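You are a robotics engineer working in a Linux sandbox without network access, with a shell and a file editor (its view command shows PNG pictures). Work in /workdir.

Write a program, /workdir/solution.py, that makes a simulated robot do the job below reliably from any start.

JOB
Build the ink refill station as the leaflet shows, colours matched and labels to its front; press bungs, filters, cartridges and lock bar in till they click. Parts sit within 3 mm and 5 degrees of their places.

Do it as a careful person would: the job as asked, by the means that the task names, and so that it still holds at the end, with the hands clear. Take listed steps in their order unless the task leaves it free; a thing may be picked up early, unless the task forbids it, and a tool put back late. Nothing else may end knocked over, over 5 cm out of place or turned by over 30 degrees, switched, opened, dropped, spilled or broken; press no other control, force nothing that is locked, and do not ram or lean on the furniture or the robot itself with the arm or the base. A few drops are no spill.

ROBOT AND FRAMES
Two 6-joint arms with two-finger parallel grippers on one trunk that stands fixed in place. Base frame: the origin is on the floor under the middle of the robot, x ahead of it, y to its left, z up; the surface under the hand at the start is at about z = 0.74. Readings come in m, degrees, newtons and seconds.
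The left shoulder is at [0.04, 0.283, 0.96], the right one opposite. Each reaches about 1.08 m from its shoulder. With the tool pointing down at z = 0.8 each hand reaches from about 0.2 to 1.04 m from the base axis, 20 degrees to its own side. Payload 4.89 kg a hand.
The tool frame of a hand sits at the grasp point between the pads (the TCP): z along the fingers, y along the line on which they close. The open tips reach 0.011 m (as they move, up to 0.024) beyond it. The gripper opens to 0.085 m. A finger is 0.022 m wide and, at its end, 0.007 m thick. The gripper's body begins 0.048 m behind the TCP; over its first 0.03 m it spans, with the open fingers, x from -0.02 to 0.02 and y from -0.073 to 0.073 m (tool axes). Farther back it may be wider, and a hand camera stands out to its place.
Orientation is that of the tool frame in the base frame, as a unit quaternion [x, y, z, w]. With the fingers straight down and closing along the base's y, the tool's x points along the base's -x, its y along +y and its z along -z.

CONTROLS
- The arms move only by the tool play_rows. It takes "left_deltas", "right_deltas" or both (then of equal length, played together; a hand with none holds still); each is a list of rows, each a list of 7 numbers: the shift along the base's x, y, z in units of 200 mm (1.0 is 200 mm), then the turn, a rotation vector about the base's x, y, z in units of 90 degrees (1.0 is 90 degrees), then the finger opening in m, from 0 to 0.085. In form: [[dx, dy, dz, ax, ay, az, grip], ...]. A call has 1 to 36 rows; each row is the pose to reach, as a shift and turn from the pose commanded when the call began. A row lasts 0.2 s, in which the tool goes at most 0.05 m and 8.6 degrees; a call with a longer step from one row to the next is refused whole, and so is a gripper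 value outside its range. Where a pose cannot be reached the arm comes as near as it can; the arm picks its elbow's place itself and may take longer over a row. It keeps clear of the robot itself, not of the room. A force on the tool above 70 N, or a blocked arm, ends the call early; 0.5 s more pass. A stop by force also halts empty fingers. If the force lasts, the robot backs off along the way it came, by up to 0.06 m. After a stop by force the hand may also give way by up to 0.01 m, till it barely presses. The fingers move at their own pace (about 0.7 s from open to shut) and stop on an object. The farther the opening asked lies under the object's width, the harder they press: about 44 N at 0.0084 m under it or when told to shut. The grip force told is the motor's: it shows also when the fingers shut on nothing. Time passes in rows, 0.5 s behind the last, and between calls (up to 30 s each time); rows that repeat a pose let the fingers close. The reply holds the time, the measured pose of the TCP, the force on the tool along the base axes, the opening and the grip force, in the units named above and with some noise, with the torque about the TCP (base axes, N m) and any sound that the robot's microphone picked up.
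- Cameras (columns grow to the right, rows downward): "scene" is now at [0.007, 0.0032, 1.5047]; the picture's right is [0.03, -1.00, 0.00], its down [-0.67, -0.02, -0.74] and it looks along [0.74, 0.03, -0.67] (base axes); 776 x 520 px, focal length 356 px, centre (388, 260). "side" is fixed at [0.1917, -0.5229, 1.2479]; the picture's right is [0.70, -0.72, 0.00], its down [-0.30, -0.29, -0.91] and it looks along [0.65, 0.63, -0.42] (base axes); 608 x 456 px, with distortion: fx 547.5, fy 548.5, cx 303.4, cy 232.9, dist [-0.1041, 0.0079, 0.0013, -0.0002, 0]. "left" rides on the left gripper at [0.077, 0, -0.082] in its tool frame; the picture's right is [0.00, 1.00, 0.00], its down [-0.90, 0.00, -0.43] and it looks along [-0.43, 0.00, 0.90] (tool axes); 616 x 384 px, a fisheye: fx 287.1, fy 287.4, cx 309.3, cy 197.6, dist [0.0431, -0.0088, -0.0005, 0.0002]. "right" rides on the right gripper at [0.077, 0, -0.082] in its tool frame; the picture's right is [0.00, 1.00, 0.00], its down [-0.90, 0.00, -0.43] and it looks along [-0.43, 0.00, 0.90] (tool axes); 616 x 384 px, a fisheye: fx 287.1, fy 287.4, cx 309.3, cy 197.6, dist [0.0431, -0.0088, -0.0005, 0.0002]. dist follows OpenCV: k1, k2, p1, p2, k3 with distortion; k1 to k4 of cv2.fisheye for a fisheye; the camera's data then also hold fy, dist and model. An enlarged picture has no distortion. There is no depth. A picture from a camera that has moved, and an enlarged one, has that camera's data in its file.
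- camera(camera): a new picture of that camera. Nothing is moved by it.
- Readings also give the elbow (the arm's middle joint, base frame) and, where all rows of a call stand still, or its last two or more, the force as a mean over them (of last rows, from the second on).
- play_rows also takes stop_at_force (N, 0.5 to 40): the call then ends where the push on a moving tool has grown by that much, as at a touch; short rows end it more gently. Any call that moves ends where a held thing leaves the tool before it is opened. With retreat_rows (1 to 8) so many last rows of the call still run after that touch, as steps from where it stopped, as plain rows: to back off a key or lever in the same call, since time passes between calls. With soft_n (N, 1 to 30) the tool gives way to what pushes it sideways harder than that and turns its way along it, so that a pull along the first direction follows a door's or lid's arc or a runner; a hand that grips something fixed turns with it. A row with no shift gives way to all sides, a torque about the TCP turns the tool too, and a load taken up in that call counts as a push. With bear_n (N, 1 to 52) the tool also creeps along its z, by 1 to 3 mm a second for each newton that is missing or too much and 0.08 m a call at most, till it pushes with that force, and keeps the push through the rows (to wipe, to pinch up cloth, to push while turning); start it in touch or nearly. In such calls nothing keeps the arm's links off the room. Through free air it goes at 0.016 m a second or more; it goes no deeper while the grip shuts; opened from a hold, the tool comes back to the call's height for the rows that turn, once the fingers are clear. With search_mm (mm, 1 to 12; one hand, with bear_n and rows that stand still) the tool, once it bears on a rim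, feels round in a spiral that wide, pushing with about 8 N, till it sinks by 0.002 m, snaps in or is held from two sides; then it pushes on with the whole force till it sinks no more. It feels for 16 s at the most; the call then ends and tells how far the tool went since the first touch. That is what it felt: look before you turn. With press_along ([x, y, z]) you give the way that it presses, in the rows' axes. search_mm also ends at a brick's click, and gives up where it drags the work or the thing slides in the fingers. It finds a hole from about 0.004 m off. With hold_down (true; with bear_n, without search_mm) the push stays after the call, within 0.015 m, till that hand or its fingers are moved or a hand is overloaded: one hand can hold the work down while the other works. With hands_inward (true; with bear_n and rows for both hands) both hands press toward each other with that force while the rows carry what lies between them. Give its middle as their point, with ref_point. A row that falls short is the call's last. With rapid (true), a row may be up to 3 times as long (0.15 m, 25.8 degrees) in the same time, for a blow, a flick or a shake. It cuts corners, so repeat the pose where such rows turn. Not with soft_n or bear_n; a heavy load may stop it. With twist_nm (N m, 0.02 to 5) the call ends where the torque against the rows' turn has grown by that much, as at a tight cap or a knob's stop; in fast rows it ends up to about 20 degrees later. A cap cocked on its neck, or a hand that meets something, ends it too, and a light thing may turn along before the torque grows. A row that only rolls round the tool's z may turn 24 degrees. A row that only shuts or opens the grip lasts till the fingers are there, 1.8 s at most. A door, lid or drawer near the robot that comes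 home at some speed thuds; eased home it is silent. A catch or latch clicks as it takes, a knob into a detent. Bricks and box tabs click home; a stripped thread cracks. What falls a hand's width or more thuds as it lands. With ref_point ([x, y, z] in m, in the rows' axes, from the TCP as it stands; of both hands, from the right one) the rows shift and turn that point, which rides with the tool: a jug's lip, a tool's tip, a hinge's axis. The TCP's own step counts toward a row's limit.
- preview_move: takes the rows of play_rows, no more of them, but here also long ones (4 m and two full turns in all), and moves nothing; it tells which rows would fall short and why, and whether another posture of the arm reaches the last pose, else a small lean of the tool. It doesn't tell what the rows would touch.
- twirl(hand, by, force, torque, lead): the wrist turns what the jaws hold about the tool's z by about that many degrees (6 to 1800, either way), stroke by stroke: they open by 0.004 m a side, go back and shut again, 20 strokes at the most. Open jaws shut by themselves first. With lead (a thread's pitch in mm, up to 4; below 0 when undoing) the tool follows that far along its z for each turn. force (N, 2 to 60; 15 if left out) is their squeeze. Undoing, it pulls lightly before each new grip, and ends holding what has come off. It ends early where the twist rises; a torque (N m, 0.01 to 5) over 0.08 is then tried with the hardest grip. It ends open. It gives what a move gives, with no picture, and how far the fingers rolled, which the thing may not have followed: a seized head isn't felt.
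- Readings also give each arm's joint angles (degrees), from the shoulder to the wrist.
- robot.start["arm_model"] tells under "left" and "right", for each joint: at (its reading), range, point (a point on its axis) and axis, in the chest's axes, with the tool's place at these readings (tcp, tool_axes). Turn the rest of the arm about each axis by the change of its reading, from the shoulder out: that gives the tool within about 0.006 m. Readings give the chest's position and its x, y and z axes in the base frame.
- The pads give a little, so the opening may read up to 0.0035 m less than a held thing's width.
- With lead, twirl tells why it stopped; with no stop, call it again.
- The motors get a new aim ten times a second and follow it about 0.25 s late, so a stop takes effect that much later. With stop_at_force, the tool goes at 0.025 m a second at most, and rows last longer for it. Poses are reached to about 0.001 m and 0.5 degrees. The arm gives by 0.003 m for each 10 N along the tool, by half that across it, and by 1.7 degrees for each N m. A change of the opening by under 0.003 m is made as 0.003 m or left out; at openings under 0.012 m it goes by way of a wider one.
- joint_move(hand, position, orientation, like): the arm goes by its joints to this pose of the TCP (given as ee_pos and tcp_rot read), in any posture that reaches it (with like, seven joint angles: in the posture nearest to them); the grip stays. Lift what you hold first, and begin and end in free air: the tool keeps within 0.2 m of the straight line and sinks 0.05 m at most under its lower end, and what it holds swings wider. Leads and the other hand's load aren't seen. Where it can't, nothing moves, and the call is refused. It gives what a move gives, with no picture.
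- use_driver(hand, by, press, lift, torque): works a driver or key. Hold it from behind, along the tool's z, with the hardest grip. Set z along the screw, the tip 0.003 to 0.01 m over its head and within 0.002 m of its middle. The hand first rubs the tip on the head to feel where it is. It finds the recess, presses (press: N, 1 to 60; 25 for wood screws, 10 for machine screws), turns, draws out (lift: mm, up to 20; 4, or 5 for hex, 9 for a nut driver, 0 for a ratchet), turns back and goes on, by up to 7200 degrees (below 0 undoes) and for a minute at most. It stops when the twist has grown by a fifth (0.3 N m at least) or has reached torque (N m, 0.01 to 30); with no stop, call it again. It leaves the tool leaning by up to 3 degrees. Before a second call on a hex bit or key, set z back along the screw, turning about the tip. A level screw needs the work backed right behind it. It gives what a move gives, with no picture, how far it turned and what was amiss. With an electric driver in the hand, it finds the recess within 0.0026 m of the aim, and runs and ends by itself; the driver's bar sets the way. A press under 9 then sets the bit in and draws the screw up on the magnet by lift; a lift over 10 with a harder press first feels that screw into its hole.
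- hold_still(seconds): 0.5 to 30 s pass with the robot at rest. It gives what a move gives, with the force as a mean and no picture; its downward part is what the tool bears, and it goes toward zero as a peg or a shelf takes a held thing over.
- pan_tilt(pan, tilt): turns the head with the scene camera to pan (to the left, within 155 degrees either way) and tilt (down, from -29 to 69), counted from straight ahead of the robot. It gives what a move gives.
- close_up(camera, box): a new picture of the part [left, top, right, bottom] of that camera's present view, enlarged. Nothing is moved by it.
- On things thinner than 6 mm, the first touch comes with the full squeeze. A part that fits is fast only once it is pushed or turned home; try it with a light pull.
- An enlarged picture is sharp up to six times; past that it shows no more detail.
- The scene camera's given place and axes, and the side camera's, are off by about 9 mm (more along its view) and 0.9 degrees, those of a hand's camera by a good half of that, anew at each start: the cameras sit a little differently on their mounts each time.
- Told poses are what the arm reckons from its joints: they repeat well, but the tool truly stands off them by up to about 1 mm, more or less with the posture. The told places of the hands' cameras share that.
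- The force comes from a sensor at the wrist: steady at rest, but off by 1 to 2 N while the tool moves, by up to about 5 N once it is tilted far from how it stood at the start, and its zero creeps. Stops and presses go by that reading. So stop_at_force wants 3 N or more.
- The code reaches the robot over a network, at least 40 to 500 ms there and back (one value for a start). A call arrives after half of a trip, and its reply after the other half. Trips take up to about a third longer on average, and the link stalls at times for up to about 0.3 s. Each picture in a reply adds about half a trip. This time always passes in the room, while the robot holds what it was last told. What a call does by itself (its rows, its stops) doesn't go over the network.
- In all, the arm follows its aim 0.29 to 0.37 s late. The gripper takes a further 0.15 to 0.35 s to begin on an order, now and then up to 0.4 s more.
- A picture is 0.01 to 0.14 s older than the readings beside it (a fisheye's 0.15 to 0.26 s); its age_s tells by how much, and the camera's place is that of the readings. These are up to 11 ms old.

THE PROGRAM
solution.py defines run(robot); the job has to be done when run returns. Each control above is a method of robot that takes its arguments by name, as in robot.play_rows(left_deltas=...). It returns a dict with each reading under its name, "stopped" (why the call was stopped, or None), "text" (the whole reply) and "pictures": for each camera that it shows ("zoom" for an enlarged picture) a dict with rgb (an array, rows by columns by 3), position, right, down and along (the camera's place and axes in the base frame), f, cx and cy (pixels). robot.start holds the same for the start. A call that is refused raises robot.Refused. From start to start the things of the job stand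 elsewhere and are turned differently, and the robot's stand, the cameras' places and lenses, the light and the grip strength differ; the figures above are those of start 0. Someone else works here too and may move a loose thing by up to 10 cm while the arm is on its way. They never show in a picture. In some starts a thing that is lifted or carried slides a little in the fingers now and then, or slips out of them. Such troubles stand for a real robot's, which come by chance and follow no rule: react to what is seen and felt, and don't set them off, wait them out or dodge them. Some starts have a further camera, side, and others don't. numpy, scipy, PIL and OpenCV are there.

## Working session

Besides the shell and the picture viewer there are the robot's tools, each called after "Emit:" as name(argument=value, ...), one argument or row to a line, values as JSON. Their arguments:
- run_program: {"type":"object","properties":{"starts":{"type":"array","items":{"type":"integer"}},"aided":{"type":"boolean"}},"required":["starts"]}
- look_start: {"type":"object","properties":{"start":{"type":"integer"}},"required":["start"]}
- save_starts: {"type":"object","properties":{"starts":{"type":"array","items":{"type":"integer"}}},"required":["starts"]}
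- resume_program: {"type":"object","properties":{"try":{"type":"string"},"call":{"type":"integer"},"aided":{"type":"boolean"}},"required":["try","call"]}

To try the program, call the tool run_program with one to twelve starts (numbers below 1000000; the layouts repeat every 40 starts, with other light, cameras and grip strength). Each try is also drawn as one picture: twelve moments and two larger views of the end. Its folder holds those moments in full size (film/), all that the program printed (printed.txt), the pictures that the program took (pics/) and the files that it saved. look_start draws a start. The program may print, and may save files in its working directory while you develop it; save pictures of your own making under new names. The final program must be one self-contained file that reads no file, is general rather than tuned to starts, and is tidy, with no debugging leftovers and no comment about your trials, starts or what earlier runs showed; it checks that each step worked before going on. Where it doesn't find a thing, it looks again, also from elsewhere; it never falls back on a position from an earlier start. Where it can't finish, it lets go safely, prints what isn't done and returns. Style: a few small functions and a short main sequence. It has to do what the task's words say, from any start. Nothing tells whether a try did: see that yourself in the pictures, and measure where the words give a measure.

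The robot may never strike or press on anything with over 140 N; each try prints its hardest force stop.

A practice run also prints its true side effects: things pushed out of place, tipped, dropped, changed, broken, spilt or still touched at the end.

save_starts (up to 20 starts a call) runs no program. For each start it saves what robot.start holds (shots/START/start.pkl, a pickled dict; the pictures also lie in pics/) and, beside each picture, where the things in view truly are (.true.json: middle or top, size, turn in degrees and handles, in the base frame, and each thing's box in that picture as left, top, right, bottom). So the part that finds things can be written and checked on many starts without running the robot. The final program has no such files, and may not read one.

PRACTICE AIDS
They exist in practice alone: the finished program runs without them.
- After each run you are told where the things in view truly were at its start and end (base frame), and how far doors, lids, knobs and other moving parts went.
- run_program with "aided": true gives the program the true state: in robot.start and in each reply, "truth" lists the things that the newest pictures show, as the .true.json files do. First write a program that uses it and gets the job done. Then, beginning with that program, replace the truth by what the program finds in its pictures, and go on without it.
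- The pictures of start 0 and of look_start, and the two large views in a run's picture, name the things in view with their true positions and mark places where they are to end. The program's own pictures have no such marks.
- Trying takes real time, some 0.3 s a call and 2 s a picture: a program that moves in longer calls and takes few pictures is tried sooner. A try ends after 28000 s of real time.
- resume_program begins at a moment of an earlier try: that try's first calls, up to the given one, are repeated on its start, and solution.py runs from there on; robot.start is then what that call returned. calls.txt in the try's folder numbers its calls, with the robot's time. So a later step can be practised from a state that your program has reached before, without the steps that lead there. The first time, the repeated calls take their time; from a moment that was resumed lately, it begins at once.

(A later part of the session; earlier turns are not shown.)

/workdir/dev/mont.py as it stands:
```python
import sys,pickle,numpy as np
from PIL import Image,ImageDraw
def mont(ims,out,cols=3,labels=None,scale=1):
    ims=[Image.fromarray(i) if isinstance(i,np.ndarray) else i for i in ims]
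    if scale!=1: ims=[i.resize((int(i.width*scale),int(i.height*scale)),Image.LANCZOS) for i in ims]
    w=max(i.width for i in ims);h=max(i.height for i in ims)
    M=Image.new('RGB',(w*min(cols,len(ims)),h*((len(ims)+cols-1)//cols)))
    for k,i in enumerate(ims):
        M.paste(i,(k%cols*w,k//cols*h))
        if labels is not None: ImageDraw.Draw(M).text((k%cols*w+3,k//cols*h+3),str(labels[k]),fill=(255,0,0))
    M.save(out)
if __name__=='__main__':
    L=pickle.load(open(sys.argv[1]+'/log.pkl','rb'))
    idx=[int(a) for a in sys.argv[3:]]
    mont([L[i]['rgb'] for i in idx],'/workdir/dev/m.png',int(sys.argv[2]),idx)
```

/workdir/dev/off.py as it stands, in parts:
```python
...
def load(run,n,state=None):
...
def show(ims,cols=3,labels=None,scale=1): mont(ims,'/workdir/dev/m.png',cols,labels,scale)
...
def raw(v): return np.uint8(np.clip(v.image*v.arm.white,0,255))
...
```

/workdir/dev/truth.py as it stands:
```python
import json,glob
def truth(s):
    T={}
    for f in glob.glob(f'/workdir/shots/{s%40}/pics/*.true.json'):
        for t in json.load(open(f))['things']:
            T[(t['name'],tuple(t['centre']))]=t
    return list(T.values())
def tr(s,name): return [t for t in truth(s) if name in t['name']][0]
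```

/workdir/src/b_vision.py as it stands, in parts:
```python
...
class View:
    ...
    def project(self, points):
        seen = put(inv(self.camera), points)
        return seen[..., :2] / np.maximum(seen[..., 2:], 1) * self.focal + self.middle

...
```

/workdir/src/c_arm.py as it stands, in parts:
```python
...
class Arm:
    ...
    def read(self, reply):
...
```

Emit:
run_program(
  starts=[115,116,117,118,119,120,124,127,128,129,130,131],
)

```text
start 115: the program ran to its end; ended at 1471 s after 494 calls; force stops 0; side effects: none; picture: runs/013_start115/film.png
truly, at the start (base frame, m): refill station base middle [0.877, 0.065, 0.779], turned -85.0 degrees; black ink tank middle [0.763, 0.239, 0.779], turned -115.0 degrees; cyan ink tank middle [0.732, 0.112, 0.779], turned -77.0 degrees; magenta ink tank middle [0.708, 0.312, 0.779], turned -101.0 degrees; yellow ink tank middle [0.856, 0.266, 0.779], turned -88.0 degrees; clear dust hood middle [0.98, 0.275, 0.772], turned -85.0 degrees; black rubber bung middle [0.886, -0.191, 0.758], turned -76.0 degrees; white air filter middle [0.912, -0.147, 0.76], turned -76.0 degrees; black refill cartridge middle [0.783, -0.271, 0.761], turned -89.0 degrees; cyan rubber bung middle [0.904, -0.26, 0.758], turned -76.0 degrees; white air filter middle [0.921, -0.182, 0.76], turned -76.0 degrees; cyan refill cartridge middle [0.809, -0.142, 0.761], turned -70.0 degrees; magenta rubber bung middle [0.877, -0.156, 0.758], turned -76.0 degrees; white air filter middle [0.93, -0.216, 0.76], turned -76.0 degrees; magenta refill cartridge middle [0.706, -0.029, 0.761], turned -67.0 degrees; yellow rubber bung middle [0.895, -0.225, 0.758], turned -76.0 degrees
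truly, at the end (base frame, m): refill station base middle [0.697, 0.056, 0.779], turned -90.0 degrees; black ink tank middle [0.737, 0.107, 0.793], turned -90.0 degrees; cyan ink tank middle [0.737, 0.073, 0.793], turned -90.0 degrees; magenta ink tank middle [0.738, 0.04, 0.793], turned -90.0 degrees; yellow ink tank middle [0.737, 0.005, 0.793], turned -90.0 degrees; clear dust hood middle [0.737, 0.056, 0.84], turned -90.0 degrees; black rubber bung middle [0.725, 0.107, 0.835], turned -76.0 degrees; white air filter middle [0.751, 0.005, 0.837], turned 146.0 degrees; black refill cartridge middle [0.653, 0.107, 0.775], turned -90.0 degrees; cyan rubber bung middle [0.725, 0.073, 0.834], turned -77.0 degrees; white air filter middle [0.752, 0.04, 0.837], turned -92.0 degrees; cyan refill cartridge middle [0.653, 0.073, 0.775], turned -90.0 degrees; magenta rubber bung middle [0.726, 0.04, 0.834], turned 65.0 degrees; white air filter middle [0.751, 0.107, 0.837], turned -81.0 degrees; magenta refill cartridge middle [0.653, 0.039, 0.775], turned -90.0 degrees; yellow rubber bung middle [0.725, 0.005, 0.834], turned -77.0 degrees
cyan tank: it slipped out of the fingers; trying again
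magenta bung: it slipped out of the fingers; trying again
filter for black: it slipped out of the fingers; trying again
filter for yellow: it slipped out of the fingers; trying again
cyan cartridge: it slipped out of the fingers; trying again
lock bar: it slipped out of the fingers; trying again
The station is built.

start 116: the program ran to its end; ended at 1488 s after 458 calls; force stops 0; side effects: none; picture: runs/013_start116/film.png
truly, at the start (base frame, m): refill station base middle [0.917, 0.067, 0.779], turned -95.0 degrees; black ink tank middle [0.773, 0.293, 0.779], turned -119.0 degrees; cyan ink tank middle [0.729, 0.184, 0.779], turned -84.0 degrees; magenta ink tank middle [0.829, 0.376, 0.779], turned -97.0 degrees; yellow ink tank middle [0.855, 0.317, 0.779], turned -64.0 degrees; clear dust hood middle [0.969, 0.282, 0.772], turned -92.0 degrees; black rubber bung middle [0.894, -0.168, 0.758], turned -99.0 degrees; white air filter middle [0.935, -0.138, 0.76], turned -99.0 degrees; black refill cartridge middle [0.899, -0.3, 0.761], turned -67.0 degrees; cyan rubber bung middle [0.883, -0.24, 0.758], turned -99.0 degrees; white air filter middle [0.929, -0.174, 0.76], turned -99.0 degrees; cyan refill cartridge middle [0.717, -0.089, 0.761], turned -54.0 degrees; magenta rubber bung middle [0.899, -0.133, 0.758], turned -99.0 degrees; white air filter middle [0.924, -0.209, 0.76], turned -99.0 degrees; magenta refill cartridge middle [0.796, -0.07, 0.761], turned -61.0 degrees; yellow rubber bung middle [0.888, -0.204, 0.758], turned -99.0 degrees
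truly, at the end (base frame, m): refill station base middle [0.699, 0.055, 0.779], turned -90.0 degrees; black ink tank middle [0.739, 0.106, 0.793], turned -90.0 degrees; cyan ink tank middle [0.74, 0.072, 0.793], turned -90.0 degrees; magenta ink tank middle [0.74, 0.038, 0.793], turned -90.0 degrees; yellow ink tank middle [0.74, 0.004, 0.793], turned -90.0 degrees; clear dust hood middle [0.739, 0.055, 0.84], turned -90.0 degrees; black rubber bung middle [0.727, 0.106, 0.834], turned -107.0 degrees; white air filter middle [0.754, 0.004, 0.837], turned -108.0 degrees; black refill cartridge middle [0.655, 0.106, 0.775], turned -90.0 degrees; cyan rubber bung middle [0.728, 0.072, 0.835], turned -99.0 degrees; white air filter middle [0.753, 0.106, 0.837], turned -115.0 degrees; cyan refill cartridge middle [0.655, 0.072, 0.775], turned -90.0 degrees; magenta rubber bung middle [0.728, 0.038, 0.834], turned -106.0 degrees; white air filter middle [0.754, 0.072, 0.837], turned -105.0 degrees; magenta refill cartridge middle [0.655, 0.038, 0.775], turned -90.0 degrees; yellow rubber bung middle [0.728, 0.004, 0.834], turned -107.0 degrees
black tank: it slipped out of the fingers; trying again
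cyan bung: it slipped out of the fingers; trying again
filter for black: it slipped out of the fingers; trying again
filter for cyan: it slipped out of the fingers; trying again
cyan cartridge: it slipped out of the fingers; trying again
lock bar: it slipped out of the fingers; trying again
The station is built.

start 117: the program ran to its end; ended at 1232 s after 444 calls; force stops 0; side effects: none; picture: runs/013_start117/film.png
truly, at the start (base frame, m): refill station base middle [0.954, 0.065, 0.779], turned -110.0 degrees; black ink tank middle [0.715, 0.242, 0.779], turned -133.0 degrees; cyan ink tank middle [0.799, 0.143, 0.779], turned -74.0 degrees; magenta ink tank middle [0.819, 0.42, 0.779], turned -103.0 degrees; yellow ink tank middle [0.728, 0.157, 0.779], turned -96.0 degrees; clear dust hood middle [0.926, 0.323, 0.772], turned -105.0 degrees; black rubber bung middle [0.899, -0.188, 0.758], turned -92.0 degrees; white air filter middle [0.936, -0.154, 0.76], turned -92.0 degrees; black refill cartridge middle [0.74, -0.13, 0.761], turned -117.0 degrees; cyan rubber bung middle [0.896, -0.26, 0.758], turned -92.0 degrees; white air filter middle [0.935, -0.19, 0.76], turned -92.0 degrees; cyan refill cartridge middle [0.883, -0.098, 0.761], turned -114.0 degrees; magenta rubber bung middle [0.9, -0.152, 0.758], turned -92.0 degrees; white air filter middle [0.933, -0.226, 0.76], turned -92.0 degrees; magenta refill cartridge middle [0.718, -0.013, 0.761], turned -97.0 degrees; yellow rubber bung middle [0.897, -0.224, 0.758], turned -92.0 degrees
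truly, at the end (base frame, m): refill station base middle [0.695, 0.055, 0.779], turned -90.0 degrees; black ink tank middle [0.735, 0.107, 0.793], turned -90.0 degrees; cyan ink tank middle [0.734, 0.072, 0.793], turned -90.0 degrees; magenta ink tank middle [0.735, 0.039, 0.793], turned -89.0 degrees; yellow ink tank middle [0.735, 0.005, 0.793], turned -90.0 degrees; clear dust hood middle [0.734, 0.055, 0.84], turned -89.0 degrees; black rubber bung middle [0.723, 0.107, 0.834], turned -91.0 degrees; white air filter middle [0.749, 0.005, 0.837], turned -90.0 degrees; black refill cartridge middle [0.65, 0.106, 0.775], turned -89.0 degrees; cyan rubber bung middle [0.722, 0.072, 0.834], turned -8.0 degrees; white air filter middle [0.748, 0.072, 0.837], turned -93.0 degrees; cyan refill cartridge middle [0.651, 0.072, 0.775], turned -89.0 degrees; magenta rubber bung middle [0.723, 0.039, 0.835], turned -89.0 degrees; white air filter middle [0.749, 0.107, 0.837], turned -75.0 degrees; magenta refill cartridge middle [0.651, 0.038, 0.775], turned -90.0 degrees; yellow rubber bung middle [0.723, 0.005, 0.834], turned -88.0 degrees
magenta tank: it slipped out of the fingers; trying again
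cyan bung: it slipped out of the fingers; trying again
yellow bung: it slipped out of the fingers; trying again
filter for cyan: it slipped out of the fingers; trying again
black cartridge: it slipped out of the fingers; trying again
hood: it slipped out of the fingers; trying again
The station is built.

start 118: the program ran to its end; ended at 1984 s after 539 calls; force stops 0; side effects: none; picture: runs/013_start118/film.png
truly, at the start (base frame, m): refill station base middle [0.864, 0.07, 0.779], turned -86.0 degrees; black ink tank middle [0.852, 0.324, 0.779], turned -92.0 degrees; cyan ink tank middle [0.833, 0.215, 0.779], turned -52.0 degrees; magenta ink tank middle [0.774, 0.279, 0.779], turned -101.0 degrees; yellow ink tank middle [0.845, 0.277, 0.779], turned -86.0 degrees; clear dust hood middle [0.949, 0.333, 0.772], turned -85.0 degrees; black rubber bung middle [0.892, -0.143, 0.758], turned -88.0 degrees; white air filter middle [0.926, -0.106, 0.76], turned -88.0 degrees; black refill cartridge middle [0.689, -0.147, 0.761], turned -92.0 degrees; cyan rubber bung middle [0.894, -0.215, 0.758], turned -88.0 degrees; white air filter middle [0.928, -0.142, 0.76], turned -88.0 degrees; cyan refill cartridge middle [0.726, -0.086, 0.761], turned -112.0 degrees; magenta rubber bung middle [0.891, -0.107, 0.758], turned -88.0 degrees; white air filter middle [0.929, -0.178, 0.76], turned -88.0 degrees; magenta refill cartridge middle [0.724, 0.015, 0.761], turned -118.0 degrees; yellow rubber bung middle [0.893, -0.179, 0.758], turned -88.0 degrees
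truly, at the end (base frame, m): refill station base middle [0.695, 0.056, 0.779], turned -90.0 degrees; black ink tank middle [0.736, 0.107, 0.793], turned -90.0 degrees; cyan ink tank middle [0.736, 0.073, 0.793], turned -90.0 degrees; magenta ink tank middle [0.736, 0.039, 0.793], turned -90.0 degrees; yellow ink tank middle [0.735, 0.005, 0.793], turned -90.0 degrees; clear dust hood middle [0.965, 0.337, 0.772], turned -74.0 degrees; black rubber bung middle [0.724, 0.107, 0.834], turned -90.0 degrees; white air filter middle [0.788, 0.0, 0.75], turned -60.0 degrees; black refill cartridge middle [0.689, -0.147, 0.761], turned -92.0 degrees; cyan rubber bung middle [0.724, 0.073, 0.834], turned -99.0 degrees; white air filter middle [0.75, 0.039, 0.837], turned -117.0 degrees; cyan refill cartridge middle [0.726, -0.086, 0.761], turned -112.0 degrees; magenta rubber bung middle [0.724, 0.039, 0.834], turned -91.0 degrees; white air filter middle [0.75, 0.107, 0.837], turned -75.0 degrees; magenta refill cartridge middle [0.66, -0.255, 0.761], turned -90.0 degrees; yellow rubber bung middle [0.723, 0.005, 0.835], turned -21.0 degrees
magenta cartridge: it slipped out of the fingers; trying again
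yellow tank: it slipped out of the fingers; trying again
yellow tank: it slipped out of the fingers; trying again
yellow tank: it slipped out of the fingers; trying again
cyan bung: it slipped out of the fingers; trying again
yellow bung: it slipped out of the fingers; trying again
filter for magenta: it slipped out of the fingers; trying again
filter for yellow: it slipped out of the fingers; trying again
Stopped: the filter for yellow is not to be found. Not in place: filter for yellow, black cartridge, cyan cartridge, magenta cartridge, yellow cartridge, lock bar, hood

start 119: the program ran to its end; ended at 1253 s after 439 calls; force stops 0; side effects: none; picture: runs/013_start119/film.png
truly, at the start (base frame, m): refill station base middle [0.921, 0.069, 0.779], turned -80.0 degrees; black ink tank middle [0.754, 0.274, 0.779], turned -118.0 degrees; cyan ink tank middle [0.78, 0.125, 0.779], turned -93.0 degrees; magenta ink tank middle [0.725, 0.374, 0.779], turned -84.0 degrees; yellow ink tank middle [0.833, 0.311, 0.779], turned -122.0 degrees; clear dust hood middle [0.922, 0.304, 0.772], turned -85.0 degrees; black rubber bung middle [0.899, -0.17, 0.758], turned -84.0 degrees; white air filter middle [0.931, -0.131, 0.76], turned -84.0 degrees; black refill cartridge middle [0.709, -0.208, 0.761], turned -92.0 degrees; cyan rubber bung middle [0.907, -0.242, 0.758], turned -84.0 degrees; white air filter middle [0.935, -0.166, 0.76], turned -84.0 degrees; cyan refill cartridge middle [0.741, -0.053, 0.761], turned -89.0 degrees; magenta rubber bung middle [0.895, -0.134, 0.758], turned -84.0 degrees; white air filter middle [0.939, -0.202, 0.76], turned -84.0 degrees; magenta refill cartridge middle [0.742, 0.0, 0.761], turned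 -88.0 degrees; yellow rubber bung middle [0.903, -0.206, 0.758], turned -84.0 degrees
truly, at the end (base frame, m): refill station base middle [0.691, 0.053, 0.779], turned -90.0 degrees; black ink tank middle [0.731, 0.105, 0.793], turned -90.0 degrees; cyan ink tank middle [0.731, 0.07, 0.793], turned -90.0 degrees; magenta ink tank middle [0.731, 0.036, 0.793], turned -90.0 degrees; yellow ink tank middle [0.731, 0.003, 0.793], turned -90.0 degrees; clear dust hood middle [0.731, 0.053, 0.84], turned -90.0 degrees; black rubber bung middle [0.719, 0.105, 0.834], turned -90.0 degrees; white air filter middle [0.745, 0.003, 0.837], turned -118.0 degrees; black refill cartridge middle [0.647, 0.104, 0.775], turned -89.0 degrees; cyan rubber bung middle [0.719, 0.07, 0.834], turned -171.0 degrees; white air filter middle [0.745, 0.105, 0.837], turned -72.0 degrees; cyan refill cartridge middle [0.647, 0.07, 0.775], turned -89.0 degrees; magenta rubber bung middle [0.719, 0.036, 0.834], turned -88.0 degrees; white air filter middle [0.745, 0.07, 0.837], turned -87.0 degrees; magenta refill cartridge middle [0.647, 0.036, 0.775], turned -90.0 degrees; yellow rubber bung middle [0.719, 0.003, 0.834], turned -87.0 degrees
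cyan cartridge: it slipped out of the fingers; trying again
base: it is no longer where it was; trying again
black tank: it slipped out of the fingers; trying again
cyan bung: it slipped out of the fingers; trying again
filter for black: it slipped out of the fingers; trying again
filter for magenta: it slipped out of the fingers; trying again
hood: it slipped out of the fingers; trying again
The station is built.

start 120: the program ran to its end; ended at 752 s after 255 calls; force stops 0; side effects: none; picture: runs/013_start120/film.png
truly, at the start (base frame, m): refill station base middle [0.954, 0.051, 0.779], turned -97.0 degrees; black ink tank middle [0.747, 0.252, 0.779], turned -74.0 degrees; cyan ink tank middle [0.862, 0.217, 0.779], turned -121.0 degrees; magenta ink tank middle [0.849, 0.427, 0.779], turned -101.0 degrees; yellow ink tank middle [0.827, 0.298, 0.779], turned -101.0 degrees; clear dust hood middle [0.986, 0.309, 0.772], turned -67.0 degrees; black rubber bung middle [0.891, -0.166, 0.758], turned -90.0 degrees; white air filter middle [0.927, -0.13, 0.76], turned -90.0 degrees; black refill cartridge middle [0.688, -0.221, 0.761], turned -87.0 degrees; cyan rubber bung middle [0.891, -0.238, 0.758], turned -90.0 degrees; white air filter middle [0.927, -0.166, 0.76], turned -90.0 degrees; cyan refill cartridge middle [0.737, -0.1, 0.761], turned -62.0 degrees; magenta rubber bung middle [0.891, -0.13, 0.758], turned -90.0 degrees; white air filter middle [0.927, -0.202, 0.76], turned -90.0 degrees; magenta refill cartridge middle [0.816, -0.019, 0.761], turned -115.0 degrees; yellow rubber bung middle [0.891, -0.202, 0.758], turned -90.0 degrees
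truly, at the end (base frame, m): refill station base middle [0.693, 0.055, 0.779], turned -90.0 degrees; black ink tank middle [0.733, 0.106, 0.793], turned -90.0 degrees; cyan ink tank middle [0.734, 0.072, 0.793], turned -90.0 degrees; magenta ink tank middle [0.734, 0.038, 0.793], turned -90.0 degrees; yellow ink tank middle [0.734, 0.004, 0.793], turned -90.0 degrees; clear dust hood middle [0.986, 0.309, 0.772], turned -67.0 degrees; black rubber bung middle [0.721, 0.106, 0.834], turned -90.0 degrees; white air filter middle [0.927, -0.13, 0.76], turned -90.0 degrees; black refill cartridge middle [0.688, -0.221, 0.761], turned -87.0 degrees; cyan rubber bung middle [0.722, 0.072, 0.834], turned -90.0 degrees; white air filter middle [0.927, -0.166, 0.76], turned -90.0 degrees; cyan refill cartridge middle [0.737, -0.1, 0.761], turned -62.0 degrees; magenta rubber bung middle [0.722, 0.038, 0.834], turned -90.0 degrees; white air filter middle [1.065, 0.069, 0.749], turned 3.0 degrees; magenta refill cartridge middle [0.641, -0.12, 0.761], turned -90.0 degrees; yellow rubber bung middle [0.722, 0.004, 0.834], turned -90.0 degrees
cyan tank: it slipped out of the fingers; trying again
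black bung: it slipped out of the fingers; trying again
filter for black: it slipped out of the fingers; trying again
filter for black: there is no room for the fingers; trying again
filter for black: there is no room for the fingers; trying again
filter for black: there is no room for the fingers; trying again
filter for black: there is no room for the fingers; trying again
filter for black: there is no room for the fingers; trying again
filter for black: there is no room for the fingers; trying again
filter for black: there is no room for the fingers; trying again
filter for black: there is no room for the fingers; trying again
filter for black: there is no room for the fingers; trying again
filter for black: there is no room for the fingers; trying again
filter for black: there is no room for the fingers; trying again
filter for black: there is no room for the fingers; trying again
filter for black: there is no room for the fingers; trying again
filter for black: there is no room for the fingers; trying again
filter for black: there is no room for the fingers; trying again
filter for black: there is no room for the fingers; trying again
filter for black: there is no room for the fingers; trying again
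filter for black: there is no room for the fingers; trying again
filter for black: there is no room for the fingers; trying again
filter for black: there is no room for the fingers; trying again
filter for black: there is no room for the fingers; trying again
filter for black: there is no room for the fingers; trying again
Stopped: the filter for black could not be brought to its place. Not in place: filter for black, filter for cyan, filter for magenta, filter for yellow, black cartridge, cyan cartridge, magenta cartridge, yellow cartridge, lock bar, hood

start 124: the program ran to its end; ended at 1560 s after 513 calls; force stops 0; side effects: none; picture: runs/013_start124/film.png
truly, at the start (base frame, m): refill station base middle [0.943, 0.045, 0.779], turned -96.0 degrees; black ink tank middle [0.734, 0.226, 0.779], turned -73.0 degrees; cyan ink tank middle [0.916, 0.181, 0.779], turned -89.0 degrees; magenta ink tank middle [0.872, 0.368, 0.779], turned -66.0 degrees; yellow ink tank middle [0.775, 0.294, 0.779], turned -49.0 degrees; clear dust hood middle [0.95, 0.344, 0.772], turned -91.0 degrees; black rubber bung middle [0.882, -0.132, 0.758], turned -92.0 degrees; white air filter middle [0.919, -0.098, 0.76], turned -92.0 degrees; black refill cartridge middle [0.869, -0.277, 0.761], turned -59.0 degrees; cyan rubber bung middle [0.879, -0.204, 0.758], turned -92.0 degrees; white air filter middle [0.918, -0.134, 0.76], turned -92.0 degrees; cyan refill cartridge middle [0.706, -0.032, 0.761], turned -73.0 degrees; magenta rubber bung middle [0.883, -0.096, 0.758], turned -92.0 degrees; white air filter middle [0.917, -0.17, 0.76], turned -92.0 degrees; magenta refill cartridge middle [0.747, -0.091, 0.761], turned -114.0 degrees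; yellow rubber bung middle [0.881, -0.168, 0.758], turned -92.0 degrees
truly, at the end (base frame, m): refill station base middle [0.696, 0.054, 0.779], turned -90.0 degrees; black ink tank middle [0.736, 0.105, 0.793], turned -90.0 degrees; cyan ink tank middle [0.736, 0.072, 0.793], turned -90.0 degrees; magenta ink tank middle [0.736, 0.038, 0.793], turned -90.0 degrees; yellow ink tank middle [0.736, 0.004, 0.793], turned -89.0 degrees; clear dust hood middle [0.735, 0.054, 0.84], turned -90.0 degrees; black rubber bung middle [0.724, 0.105, 0.834], turned -101.0 degrees; white air filter middle [0.75, 0.004, 0.837], turned -87.0 degrees; black refill cartridge middle [0.652, 0.105, 0.775], turned -90.0 degrees; cyan rubber bung middle [0.724, 0.072, 0.834], turned -85.0 degrees; white air filter middle [0.75, 0.038, 0.837], turned -87.0 degrees; cyan refill cartridge middle [0.652, 0.071, 0.775], turned -90.0 degrees; magenta rubber bung middle [0.724, 0.038, 0.834], turned -88.0 degrees; white air filter middle [0.75, 0.072, 0.837], turned -87.0 degrees; magenta refill cartridge middle [0.652, 0.037, 0.775], turned -89.0 degrees; yellow rubber bung middle [0.724, 0.004, 0.835], turned -163.0 degrees
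yellow tank: it slipped out of the fingers; trying again
black bung: it slipped out of the fingers; trying again
cyan bung: it slipped out of the fingers; trying again
yellow bung: it slipped out of the fingers; trying again
filter for black: it slipped out of the fingers; trying again
black cartridge: it slipped out of the fingers; trying again
lock bar: it slipped out of the fingers; trying again
The station is built.

start 127: the program ran to its end; ended at 1219 s after 430 calls; force stops 0; side effects: none; picture: runs/013_start127/film.png
truly, at the start (base frame, m): refill station base middle [0.934, 0.059, 0.779], turned -105.0 degrees; black ink tank middle [0.822, 0.343, 0.779], turned -90.0 degrees; cyan ink tank middle [0.742, 0.169, 0.779], turned -119.0 degrees; magenta ink tank middle [0.866, 0.421, 0.779], turned -61.0 degrees; yellow ink tank middle [0.822, 0.267, 0.779], turned -84.0 degrees; clear dust hood middle [0.952, 0.334, 0.772], turned -85.0 degrees; black rubber bung middle [0.882, -0.192, 0.758], turned -94.0 degrees; white air filter middle [0.921, -0.159, 0.76], turned -94.0 degrees; black refill cartridge middle [0.722, -0.235, 0.761], turned -98.0 degrees; cyan rubber bung middle [0.876, -0.263, 0.758], turned -94.0 degrees; white air filter middle [0.918, -0.194, 0.76], turned -94.0 degrees; cyan refill cartridge middle [0.744, -0.134, 0.761], turned -74.0 degrees; magenta rubber bung middle [0.885, -0.156, 0.758], turned -94.0 degrees; white air filter middle [0.915, -0.23, 0.76], turned -94.0 degrees; magenta refill cartridge middle [0.773, -0.047, 0.761], turned -57.0 degrees; yellow rubber bung middle [0.879, -0.227, 0.758], turned -94.0 degrees
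truly, at the end (base frame, m): refill station base middle [0.699, 0.058, 0.779], turned -90.0 degrees; black ink tank middle [0.739, 0.108, 0.793], turned -90.0 degrees; cyan ink tank middle [0.739, 0.075, 0.793], turned -90.0 degrees; magenta ink tank middle [0.739, 0.041, 0.793], turned -90.0 degrees; yellow ink tank middle [0.738, 0.007, 0.793], turned -90.0 degrees; clear dust hood middle [0.739, 0.057, 0.84], turned -90.0 degrees; black rubber bung middle [0.727, 0.108, 0.834], turned -90.0 degrees; white air filter middle [0.752, 0.007, 0.837], turned -104.0 degrees; black refill cartridge middle [0.655, 0.109, 0.775], turned -90.0 degrees; cyan rubber bung middle [0.727, 0.075, 0.834], turned -90.0 degrees; white air filter middle [0.753, 0.075, 0.837], turned -90.0 degrees; cyan refill cartridge middle [0.655, 0.075, 0.775], turned -90.0 degrees; magenta rubber bung middle [0.727, 0.041, 0.835], turned -99.0 degrees; white air filter middle [0.753, 0.041, 0.837], turned -103.0 degrees; magenta refill cartridge middle [0.655, 0.041, 0.775], turned -90.0 degrees; yellow rubber bung middle [0.726, 0.007, 0.834], turned -89.0 degrees
cyan tank: it slipped out of the fingers; trying again
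cyan bung: it slipped out of the fingers; trying again
magenta bung: it slipped out of the fingers; trying again
filter for black: it slipped out of the fingers; trying again
yellow cartridge: it slipped out of the fingers; trying again
lock bar: it slipped out of the fingers; trying again
The station is built.

start 128: the program ran to its end; ended at 1280 s after 468 calls; force stops 0; side effects: none; picture: runs/013_start128/film.png
truly, at the start (base frame, m): refill station base middle [0.9, 0.052, 0.779], turned -99.0 degrees; black ink tank middle [0.74, 0.221, 0.779], turned -96.0 degrees; cyan ink tank middle [0.836, 0.21, 0.779], turned -104.0 degrees; magenta ink tank middle [0.797, 0.418, 0.779], turned -84.0 degrees; yellow ink tank middle [0.742, 0.166, 0.779], turned -91.0 degrees; clear dust hood middle [0.967, 0.33, 0.772], turned -64.0 degrees; black rubber bung middle [0.895, -0.191, 0.758], turned -85.0 degrees; white air filter middle [0.928, -0.152, 0.76], turned -85.0 degrees; black refill cartridge middle [0.743, -0.174, 0.761], turned -101.0 degrees; cyan rubber bung middle [0.902, -0.263, 0.758], turned -85.0 degrees; white air filter middle [0.931, -0.188, 0.76], turned -85.0 degrees; cyan refill cartridge middle [0.708, -0.101, 0.761], turned -89.0 degrees; magenta rubber bung middle [0.892, -0.155, 0.758], turned -85.0 degrees; white air filter middle [0.934, -0.224, 0.76], turned -85.0 degrees; magenta refill cartridge middle [0.831, -0.132, 0.761], turned -70.0 degrees; yellow rubber bung middle [0.898, -0.227, 0.758], turned -85.0 degrees
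truly, at the end (base frame, m): refill station base middle [0.698, 0.056, 0.779], turned -90.0 degrees; black ink tank middle [0.738, 0.107, 0.793], turned -90.0 degrees; cyan ink tank middle [0.738, 0.073, 0.793], turned -90.0 degrees; magenta ink tank middle [0.738, 0.039, 0.793], turned -90.0 degrees; yellow ink tank middle [0.737, 0.005, 0.793], turned -90.0 degrees; clear dust hood middle [0.738, 0.057, 0.84], turned -90.0 degrees; black rubber bung middle [0.726, 0.107, 0.835], turned 117.0 degrees; white air filter middle [0.751, 0.005, 0.837], turned -86.0 degrees; black refill cartridge middle [0.654, 0.108, 0.775], turned -90.0 degrees; cyan rubber bung middle [0.726, 0.073, 0.834], turned -87.0 degrees; white air filter middle [0.752, 0.073, 0.837], turned -88.0 degrees; cyan refill cartridge middle [0.654, 0.074, 0.775], turned -91.0 degrees; magenta rubber bung middle [0.726, 0.04, 0.834], turned -67.0 degrees; white air filter middle [0.752, 0.107, 0.837], turned -72.0 degrees; magenta refill cartridge middle [0.653, 0.04, 0.775], turned -90.0 degrees; yellow rubber bung middle [0.725, 0.005, 0.834], turned -90.0 degrees
yellow tank: it slipped out of the fingers; trying again
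black bung: it slipped out of the fingers; trying again
cyan bung: it slipped out of the fingers; trying again
magenta bung: it slipped out of the fingers; trying again
magenta cartridge: it slipped out of the fingers; trying again
lock bar: it slipped out of the fingers; trying again
The station is built.

start 129: the program ran to its end; ended at 1544 s after 470 calls; force stops 0; side effects: none; picture: runs/013_start129/film.png
truly, at the start (base frame, m): refill station base middle [0.856, 0.072, 0.779], turned -98.0 degrees; black ink tank middle [0.767, 0.352, 0.779], turned -72.0 degrees; cyan ink tank middle [0.823, 0.22, 0.779], turned -85.0 degrees; magenta ink tank middle [0.787, 0.424, 0.779], turned -62.0 degrees; yellow ink tank middle [0.747, 0.225, 0.779], turned -107.0 degrees; clear dust hood middle [0.947, 0.28, 0.772], turned -72.0 degrees; black rubber bung middle [0.9, -0.134, 0.758], turned -87.0 degrees; white air filter middle [0.934, -0.096, 0.76], turned -87.0 degrees; black refill cartridge middle [0.748, -0.121, 0.761], turned -75.0 degrees; cyan rubber bung middle [0.904, -0.206, 0.758], turned -87.0 degrees; white air filter middle [0.936, -0.132, 0.76], turned -87.0 degrees; cyan refill cartridge middle [0.749, -0.077, 0.761], turned -80.0 degrees; magenta rubber bung middle [0.898, -0.098, 0.758], turned -87.0 degrees; white air filter middle [0.938, -0.168, 0.76], turned -87.0 degrees; magenta refill cartridge middle [0.82, -0.132, 0.761], turned -72.0 degrees; yellow rubber bung middle [0.902, -0.17, 0.758], turned -87.0 degrees
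truly, at the end (base frame, m): refill station base middle [0.695, 0.056, 0.779], turned -90.0 degrees; black ink tank middle [0.736, 0.107, 0.793], turned -90.0 degrees; cyan ink tank middle [0.735, 0.073, 0.793], turned -90.0 degrees; magenta ink tank middle [0.735, 0.039, 0.793], turned -90.0 degrees; yellow ink tank middle [0.735, 0.005, 0.793], turned -91.0 degrees; clear dust hood middle [0.735, 0.056, 0.84], turned -90.0 degrees; black rubber bung middle [0.724, 0.107, 0.835], turned 8.0 degrees; white air filter middle [0.749, 0.039, 0.837], turned -88.0 degrees; black refill cartridge middle [0.652, 0.108, 0.775], turned -90.0 degrees; cyan rubber bung middle [0.723, 0.073, 0.834], turned -87.0 degrees; white air filter middle [0.749, 0.073, 0.837], turned -79.0 degrees; cyan refill cartridge middle [0.651, 0.074, 0.775], turned -91.0 degrees; magenta rubber bung middle [0.723, 0.039, 0.834], turned -91.0 degrees; white air filter middle [0.75, 0.107, 0.837], turned -77.0 degrees; magenta refill cartridge middle [0.651, 0.04, 0.775], turned 89.0 degrees; yellow rubber bung middle [0.723, 0.005, 0.834], turned -91.0 degrees
black tank: it slipped out of the fingers; trying again
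black bung: it slipped out of the fingers; trying again
filter for cyan: it slipped out of the fingers; trying again
filter for yellow: it slipped out of the fingers; trying again
magenta cartridge: it slipped out of the fingers; trying again
lock bar: it slipped out of the fingers; trying again
The station is built.

start 130: the program ran to its end; ended at 1537 s after 485 calls; force stops 0; side effects: none; picture: runs/013_start130/film.png
truly, at the start (base frame, m): refill station base middle [0.894, 0.062, 0.779], turned -97.0 degrees; black ink tank middle [0.777, 0.345, 0.779], turned -93.0 degrees; cyan ink tank middle [0.769, 0.228, 0.779], turned -70.0 degrees; magenta ink tank middle [0.896, 0.455, 0.779], turned -107.0 degrees; yellow ink tank middle [0.867, 0.313, 0.779], turned -65.0 degrees; clear dust hood middle [1.0, 0.322, 0.772], turned -69.0 degrees; black rubber bung middle [0.906, -0.15, 0.758], turned -84.0 degrees; white air filter middle [0.938, -0.111, 0.76], turned -84.0 degrees; black refill cartridge middle [0.729, -0.12, 0.761], turned -84.0 degrees; cyan rubber bung middle [0.913, -0.222, 0.758], turned -84.0 degrees; white air filter middle [0.942, -0.147, 0.76], turned -84.0 degrees; cyan refill cartridge middle [0.829, -0.138, 0.761], turned -102.0 degrees; magenta rubber bung middle [0.902, -0.114, 0.758], turned -84.0 degrees; white air filter middle [0.945, -0.182, 0.76], turned -84.0 degrees; magenta refill cartridge middle [0.75, 0.002, 0.761], turned -68.0 degrees; yellow rubber bung middle [0.909, -0.186, 0.758], turned -84.0 degrees
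truly, at the end (base frame, m): refill station base middle [0.699, 0.057, 0.779], turned -90.0 degrees; black ink tank middle [0.739, 0.108, 0.793], turned -90.0 degrees; cyan ink tank middle [0.739, 0.074, 0.793], turned -90.0 degrees; magenta ink tank middle [0.739, 0.04, 0.793], turned -90.0 degrees; yellow ink tank middle [0.739, 0.006, 0.793], turned -90.0 degrees; clear dust hood middle [0.739, 0.057, 0.84], turned -91.0 degrees; black rubber bung middle [0.727, 0.108, 0.834], turned -68.0 degrees; white air filter middle [0.753, 0.006, 0.837], turned -88.0 degrees; black refill cartridge middle [0.655, 0.108, 0.775], turned -90.0 degrees; cyan rubber bung middle [0.727, 0.074, 0.834], turned -88.0 degrees; white air filter middle [0.753, 0.074, 0.837], turned -87.0 degrees; cyan refill cartridge middle [0.655, 0.074, 0.775], turned -90.0 degrees; magenta rubber bung middle [0.727, 0.04, 0.834], turned -89.0 degrees; white air filter middle [0.753, 0.108, 0.837], turned -70.0 degrees; magenta refill cartridge middle [0.655, 0.04, 0.775], turned -90.0 degrees; yellow rubber bung middle [0.727, 0.006, 0.834], turned -80.0 degrees
cyan tank: it slipped out of the fingers; trying again
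black bung: it slipped out of the fingers; trying again
yellow bung: it slipped out of the fingers; trying again
filter for black: it slipped out of the fingers; trying again
yellow cartridge: it slipped out of the fingers; trying again
hood: it slipped out of the fingers; trying again
The station is built.

start 131: the program ran to its end; ended at 2059 s after 642 calls; force stops 0; side effects: none; picture: runs/013_start131/film.png
truly, at the start (base frame, m): refill station base middle [0.929, 0.08, 0.779], turned -84.0 degrees; black ink tank middle [0.743, 0.227, 0.779], turned -89.0 degrees; cyan ink tank middle [0.755, 0.093, 0.779], turned -84.0 degrees; magenta ink tank middle [0.783, 0.345, 0.779], turned -58.0 degrees; yellow ink tank middle [0.833, 0.232, 0.779], turned -83.0 degrees; clear dust hood middle [0.949, 0.342, 0.772], turned -100.0 degrees; black rubber bung middle [0.882, -0.108, 0.758], turned -81.0 degrees; white air filter middle [0.912, -0.066, 0.76], turned -81.0 degrees; black refill cartridge middle [0.723, -0.228, 0.761], turned -109.0 degrees; cyan rubber bung middle [0.894, -0.179, 0.758], turned -81.0 degrees; white air filter middle [0.918, -0.102, 0.76], turned -81.0 degrees; cyan refill cartridge middle [0.7, -0.051, 0.761], turned -125.0 degrees; magenta rubber bung middle [0.877, -0.072, 0.758], turned -81.0 degrees; white air filter middle [0.923, -0.138, 0.76], turned -81.0 degrees; magenta refill cartridge middle [0.791, -0.027, 0.761], turned -53.0 degrees; yellow rubber bung middle [0.888, -0.143, 0.758], turned -81.0 degrees
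truly, at the end (base frame, m): refill station base middle [0.695, 0.056, 0.779], turned -90.0 degrees; black ink tank middle [0.736, 0.107, 0.793], turned -90.0 degrees; cyan ink tank middle [0.736, 0.073, 0.793], turned -90.0 degrees; magenta ink tank middle [0.736, 0.039, 0.793], turned -90.0 degrees; yellow ink tank middle [0.736, 0.005, 0.793], turned -90.0 degrees; clear dust hood middle [0.736, 0.056, 0.84], turned -90.0 degrees; black rubber bung middle [0.724, 0.107, 0.835], turned -171.0 degrees; white air filter middle [0.75, 0.005, 0.837], turned -68.0 degrees; black refill cartridge middle [0.651, 0.107, 0.775], turned -90.0 degrees; cyan rubber bung middle [0.724, 0.073, 0.834], turned -74.0 degrees; white air filter middle [0.75, 0.039, 0.837], turned -89.0 degrees; cyan refill cartridge middle [0.651, 0.073, 0.775], turned -90.0 degrees; magenta rubber bung middle [0.724, 0.039, 0.835], turned 45.0 degrees; white air filter middle [0.75, 0.107, 0.837], turned -46.0 degrees; magenta refill cartridge middle [0.651, 0.039, 0.775], turned -90.0 degrees; yellow rubber bung middle [0.724, 0.005, 0.834], turned -91.0 degrees
cyan tank: it slipped out of the fingers; trying again
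black bung: it slipped out of the fingers; trying again
black bung: it slipped out of the fingers; trying again
magenta bung: it slipped out of the fingers; trying again
magenta bung: the fingers did not get hold of it; trying again
filter for black: it slipped out of the fingers; trying again
filter for yellow: it slipped out of the fingers; trying again
filter for yellow: it slipped out of the fingers; trying again
black cartridge: it slipped out of the fingers; trying again
lock bar: it slipped out of the fingers; trying again
The station is built.
```

```bash
cd /workdir/runs; f(){ awk -v n="$2" '/^INSTALL/{p=index($0,n)} p' 013_start$1/log.txt | grep -v "^   #" | cut -c1-190; }; f 118 "filter for yellow" | sed 's/filter for yellow//' | head -32; echo; f 120 "filter for black" | head -12; echo; f 129 "magenta cartridge"; grep -h "^END real" 013*/log.txt | tr '\n' ' '
```

```text
INSTALL [''] real 4402 cpu 1012
  plan  ('right', 18.0, '[924.3 -105.9 782.2 0.1 -5.0 2.3]', '[747.5 4.2 858.1 -0.0 -5.0 -0.2]', '(749 4 836 tilt 0 head -0)')
  refit #425  True 0.99/129 d [0.2 -0.3 0.0 0.0 0.0 -0.1] now [-18.2 -53.7 9.0 0.0 0.0 179.9]
SETBACK it slipped out of the fingers
SEEK [''] real 4411 cpu 1012
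  search #431  (827 -17 750 tilt 45 head -26)
  search #433 
  search #440 
  search #447  (696 -46 750 tilt 45 head -140)
  search #449 
  search #455  (1105 -65 749 tilt 90 head -159) (1087 -70 749 tilt 90 head -59)
  search #458 
  search #465 
  search #471 
  search #473  (1094 199 750 tilt 112 head 142)
  search #475  (1092 194 755 tilt 67 head -119) (1089 191 757 tilt 120 head -79)
  doubt  (1092 194 754 tilt 67 head -119) [0.  0.4 0.5]
  search #483  (1040 290 749 tilt 68 head -14) (1030 364 750 tilt 135 head -164)
  search #485 
  search #492 
  search #499  (1044 -36 750 tilt 112 head -121)
  search #501 
  search #509  (645 -41 764 tilt 112 head 68) (621 85 749 tilt 68 head 154)
  search #511 
  search #518 
  search #525  (746 -57 749 tilt 68 head 98) (732 -84 792 tilt 135 head -110)
  search #527 
  search #534 
END ['', 'black cartridge', 'cyan cartridge', 'magenta cartridge', 'yellow cartridge', 'lock bar', 'hood']
END real 5277 cpu 1439

INSTALL ['filter for black'] real 1557 cpu 205
  plan filter for black ('right', 18.0, '[924.3 -201.7 782.2 0.0 -5.0 0.5]', '[745.0 105.5 858.1 0.7 -5.0 15.1]', '(747 106 836 tilt 0 head 15)')
  refit #217 filter for black True 0.99/129 d [-0.2 0.1 0.0 0.0 0.0 0.2] now [-17.8 17.9 9.0 -0.0 -0.0 -179.8]
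DROP filter for black 4
SETBACK it slipped out of the fingers
SEEK ['filter for black'] real 1575 cpu 206
  search #224 filter for black (1077 -14 750 tilt 45 head -154) (1077 0 749 tilt 90 head 129)
  search #226 filter for black
  search #233 filter for black
  search #240 filter for black
  search #247 filter for black (1066 70 749 tilt 90 head -87)
  search #249 filter for black (1065 70 747 tilt 61 head -119) (1065 68 748 tilt 89 head -88)

INSTALL ['magenta cartridge'] real 3130 cpu 485
  plan magenta cartridge ('right', 16.0, '[819.4 -132.0 790.4 0.0 -0.0 18.2]', '[650.8 38.4 804.4 -0.0 -0.0 -0.8]', '(651 38 775 tilt 0 head -1)')
  refit #353 magenta cartridge True 0.81/95 d [0.4 0.2 0.0 0.0 0.0 -0.1] now [819.7 -131.7 740.0 0.0 0.0 18.1]
DROP magenta cartridge 5
SETBACK it slipped out of the fingers
SEEK ['magenta cartridge'] real 3150 cpu 485
  search #360 magenta cartridge (763 -50 762 tilt 90 head -85) (765 -89 762 tilt 90 head 93)
  search #362 magenta cartridge (776 -88 747 tilt 90 head 95) (776 -89 750 tilt 99 head 94)
  found magenta cartridge (776 -88 747 tilt 90 head 95) [0.98 0.83 1.  ]
  plan magenta cartridge None
SET_ASIDE ['magenta cartridge'] real 3686 cpu 621
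  plan magenta cartridge None
  plan magenta cartridge None
  plan magenta cartridge ('right', 44.0, '[775.7 -88.2 765.5 0.0 0.0 94.8]', '[620.6 -140.0 765.5 -0.0 -0.0 0.0]', '(621 -140 748 tilt 90 head 0)')
  refit #368 magenta cartridge True 0.97/69 d [-0.0 0.0 0.1 0.0 0.0 -0.0] now [777.4 -109.1 748.0 -89.9 -3.7 3.7]
  push magenta cartridge 2 off [0.15 0.19] short -0.1 True
SEEK ['magenta cartridge'] real 3741 cpu 629
  search #379 magenta cartridge (617 -140 755 tilt 68 head -0) (633 -141 761 tilt 0 head -90)
  search #381 magenta cartridge (620 -138 748 tilt 92 head 0) (620 -140 747 tilt 90 head 0)
  found magenta cartridge (620 -139 748 tilt 92 head 0) [0.9  0.96 0.59]
  plan magenta cartridge None
SET_ASIDE ['magenta cartridge'] real 3897 cpu 728
  plan magenta cartridge ('right', 44.0, '[634.1 -138.5 762.7 -0.1 55.0 0.1]', '[620.0 -125.3 775.1 -27.4 -27.4 -86.9]', '(620 -140 761 tilt 0 head 0)')
  refit #388 magenta cartridge True 0.78/78 d [-1.2 0.0 0.5 -0.0 0.1 -0.0] now [599.6 -139.8 748.0 69.1 69.5 69.5]
  push magenta cartridge 2 off [-0.26 -0.18] short -0.8 True
  plan magenta cartridge ('left', 16.0, '[620.0 -140.0 790.4 0.0 -0.0 0.0]', '[650.8 38.4 804.4 -0.0 -0.0 -0.8]', '(651 38 775 tilt 0 head -1)')
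  refit #401 magenta cartridge True 0.70/101 d [-0.5 -2.3 0.0 0.0 0.0 -0.3] now [619.5 -142.3 740.0 0.0 0.0 -0.3]
  refit #406 base True 0.90/450 d [-0.3 -0.1 0.0 0.0 0.0 0.0] now [694.8 54.8 740.0 0.0 0.0 -0.7]
  refit #408 base True 0.98/114 d [0.2 0.2 0.0 0.0 0.0 -0.0] now [695.0 55.0 740.0 0.0 0.0 -0.8]
  push magenta cartridge 29 off [ 0.08 -0.09] short -0.1 True
END real 3962 cpu 628 END real 4113 cpu 692 END real 3660 cpu 530 END real 5277 cpu 1439 END real 3288 cpu 527 END real 3160 cpu 589 END real 4051 cpu 660 END real 3351 cpu 475 END real 3496 cpu 547 END real 4182 cpu 776 END real 4033 cpu 713 END real 4527 cpu 873 
```

```bash
cd /workdir && cat > /tmp/v.py <<'EOF'
exec(open('/workdir/dev/off.py').read())
ims=[];lab=[]
for r,n,p in [('118',431,(788,0,750)),('118',447,(788,0,750)),('118',455,(788,0,750)),('118',473,(788,0,750)),('120',224,(1065,69,749)),('120',247,(1065,69,749)),('120',249,(1065,69,749)),('120',251,(1065,69,749)),('129',381,0),('129',383,0),('129',385,0),('129',388,0)]:
    v,T=load('013_start'+r,n);im=raw(v)
    if p: cv2.circle(im,tuple(int(a) for a in v.project(np.array(p,float))),22,(255,0,0),1)
    s=450/max(im.shape[:2]);ims.append(cv2.resize(im,None,fx=s,fy=s,interpolation=cv2.INTER_AREA));lab.append(f'{r} {n}')
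show(ims,4,lab)
EOF
python3 /tmp/v.py
```

```text
(no output)
```

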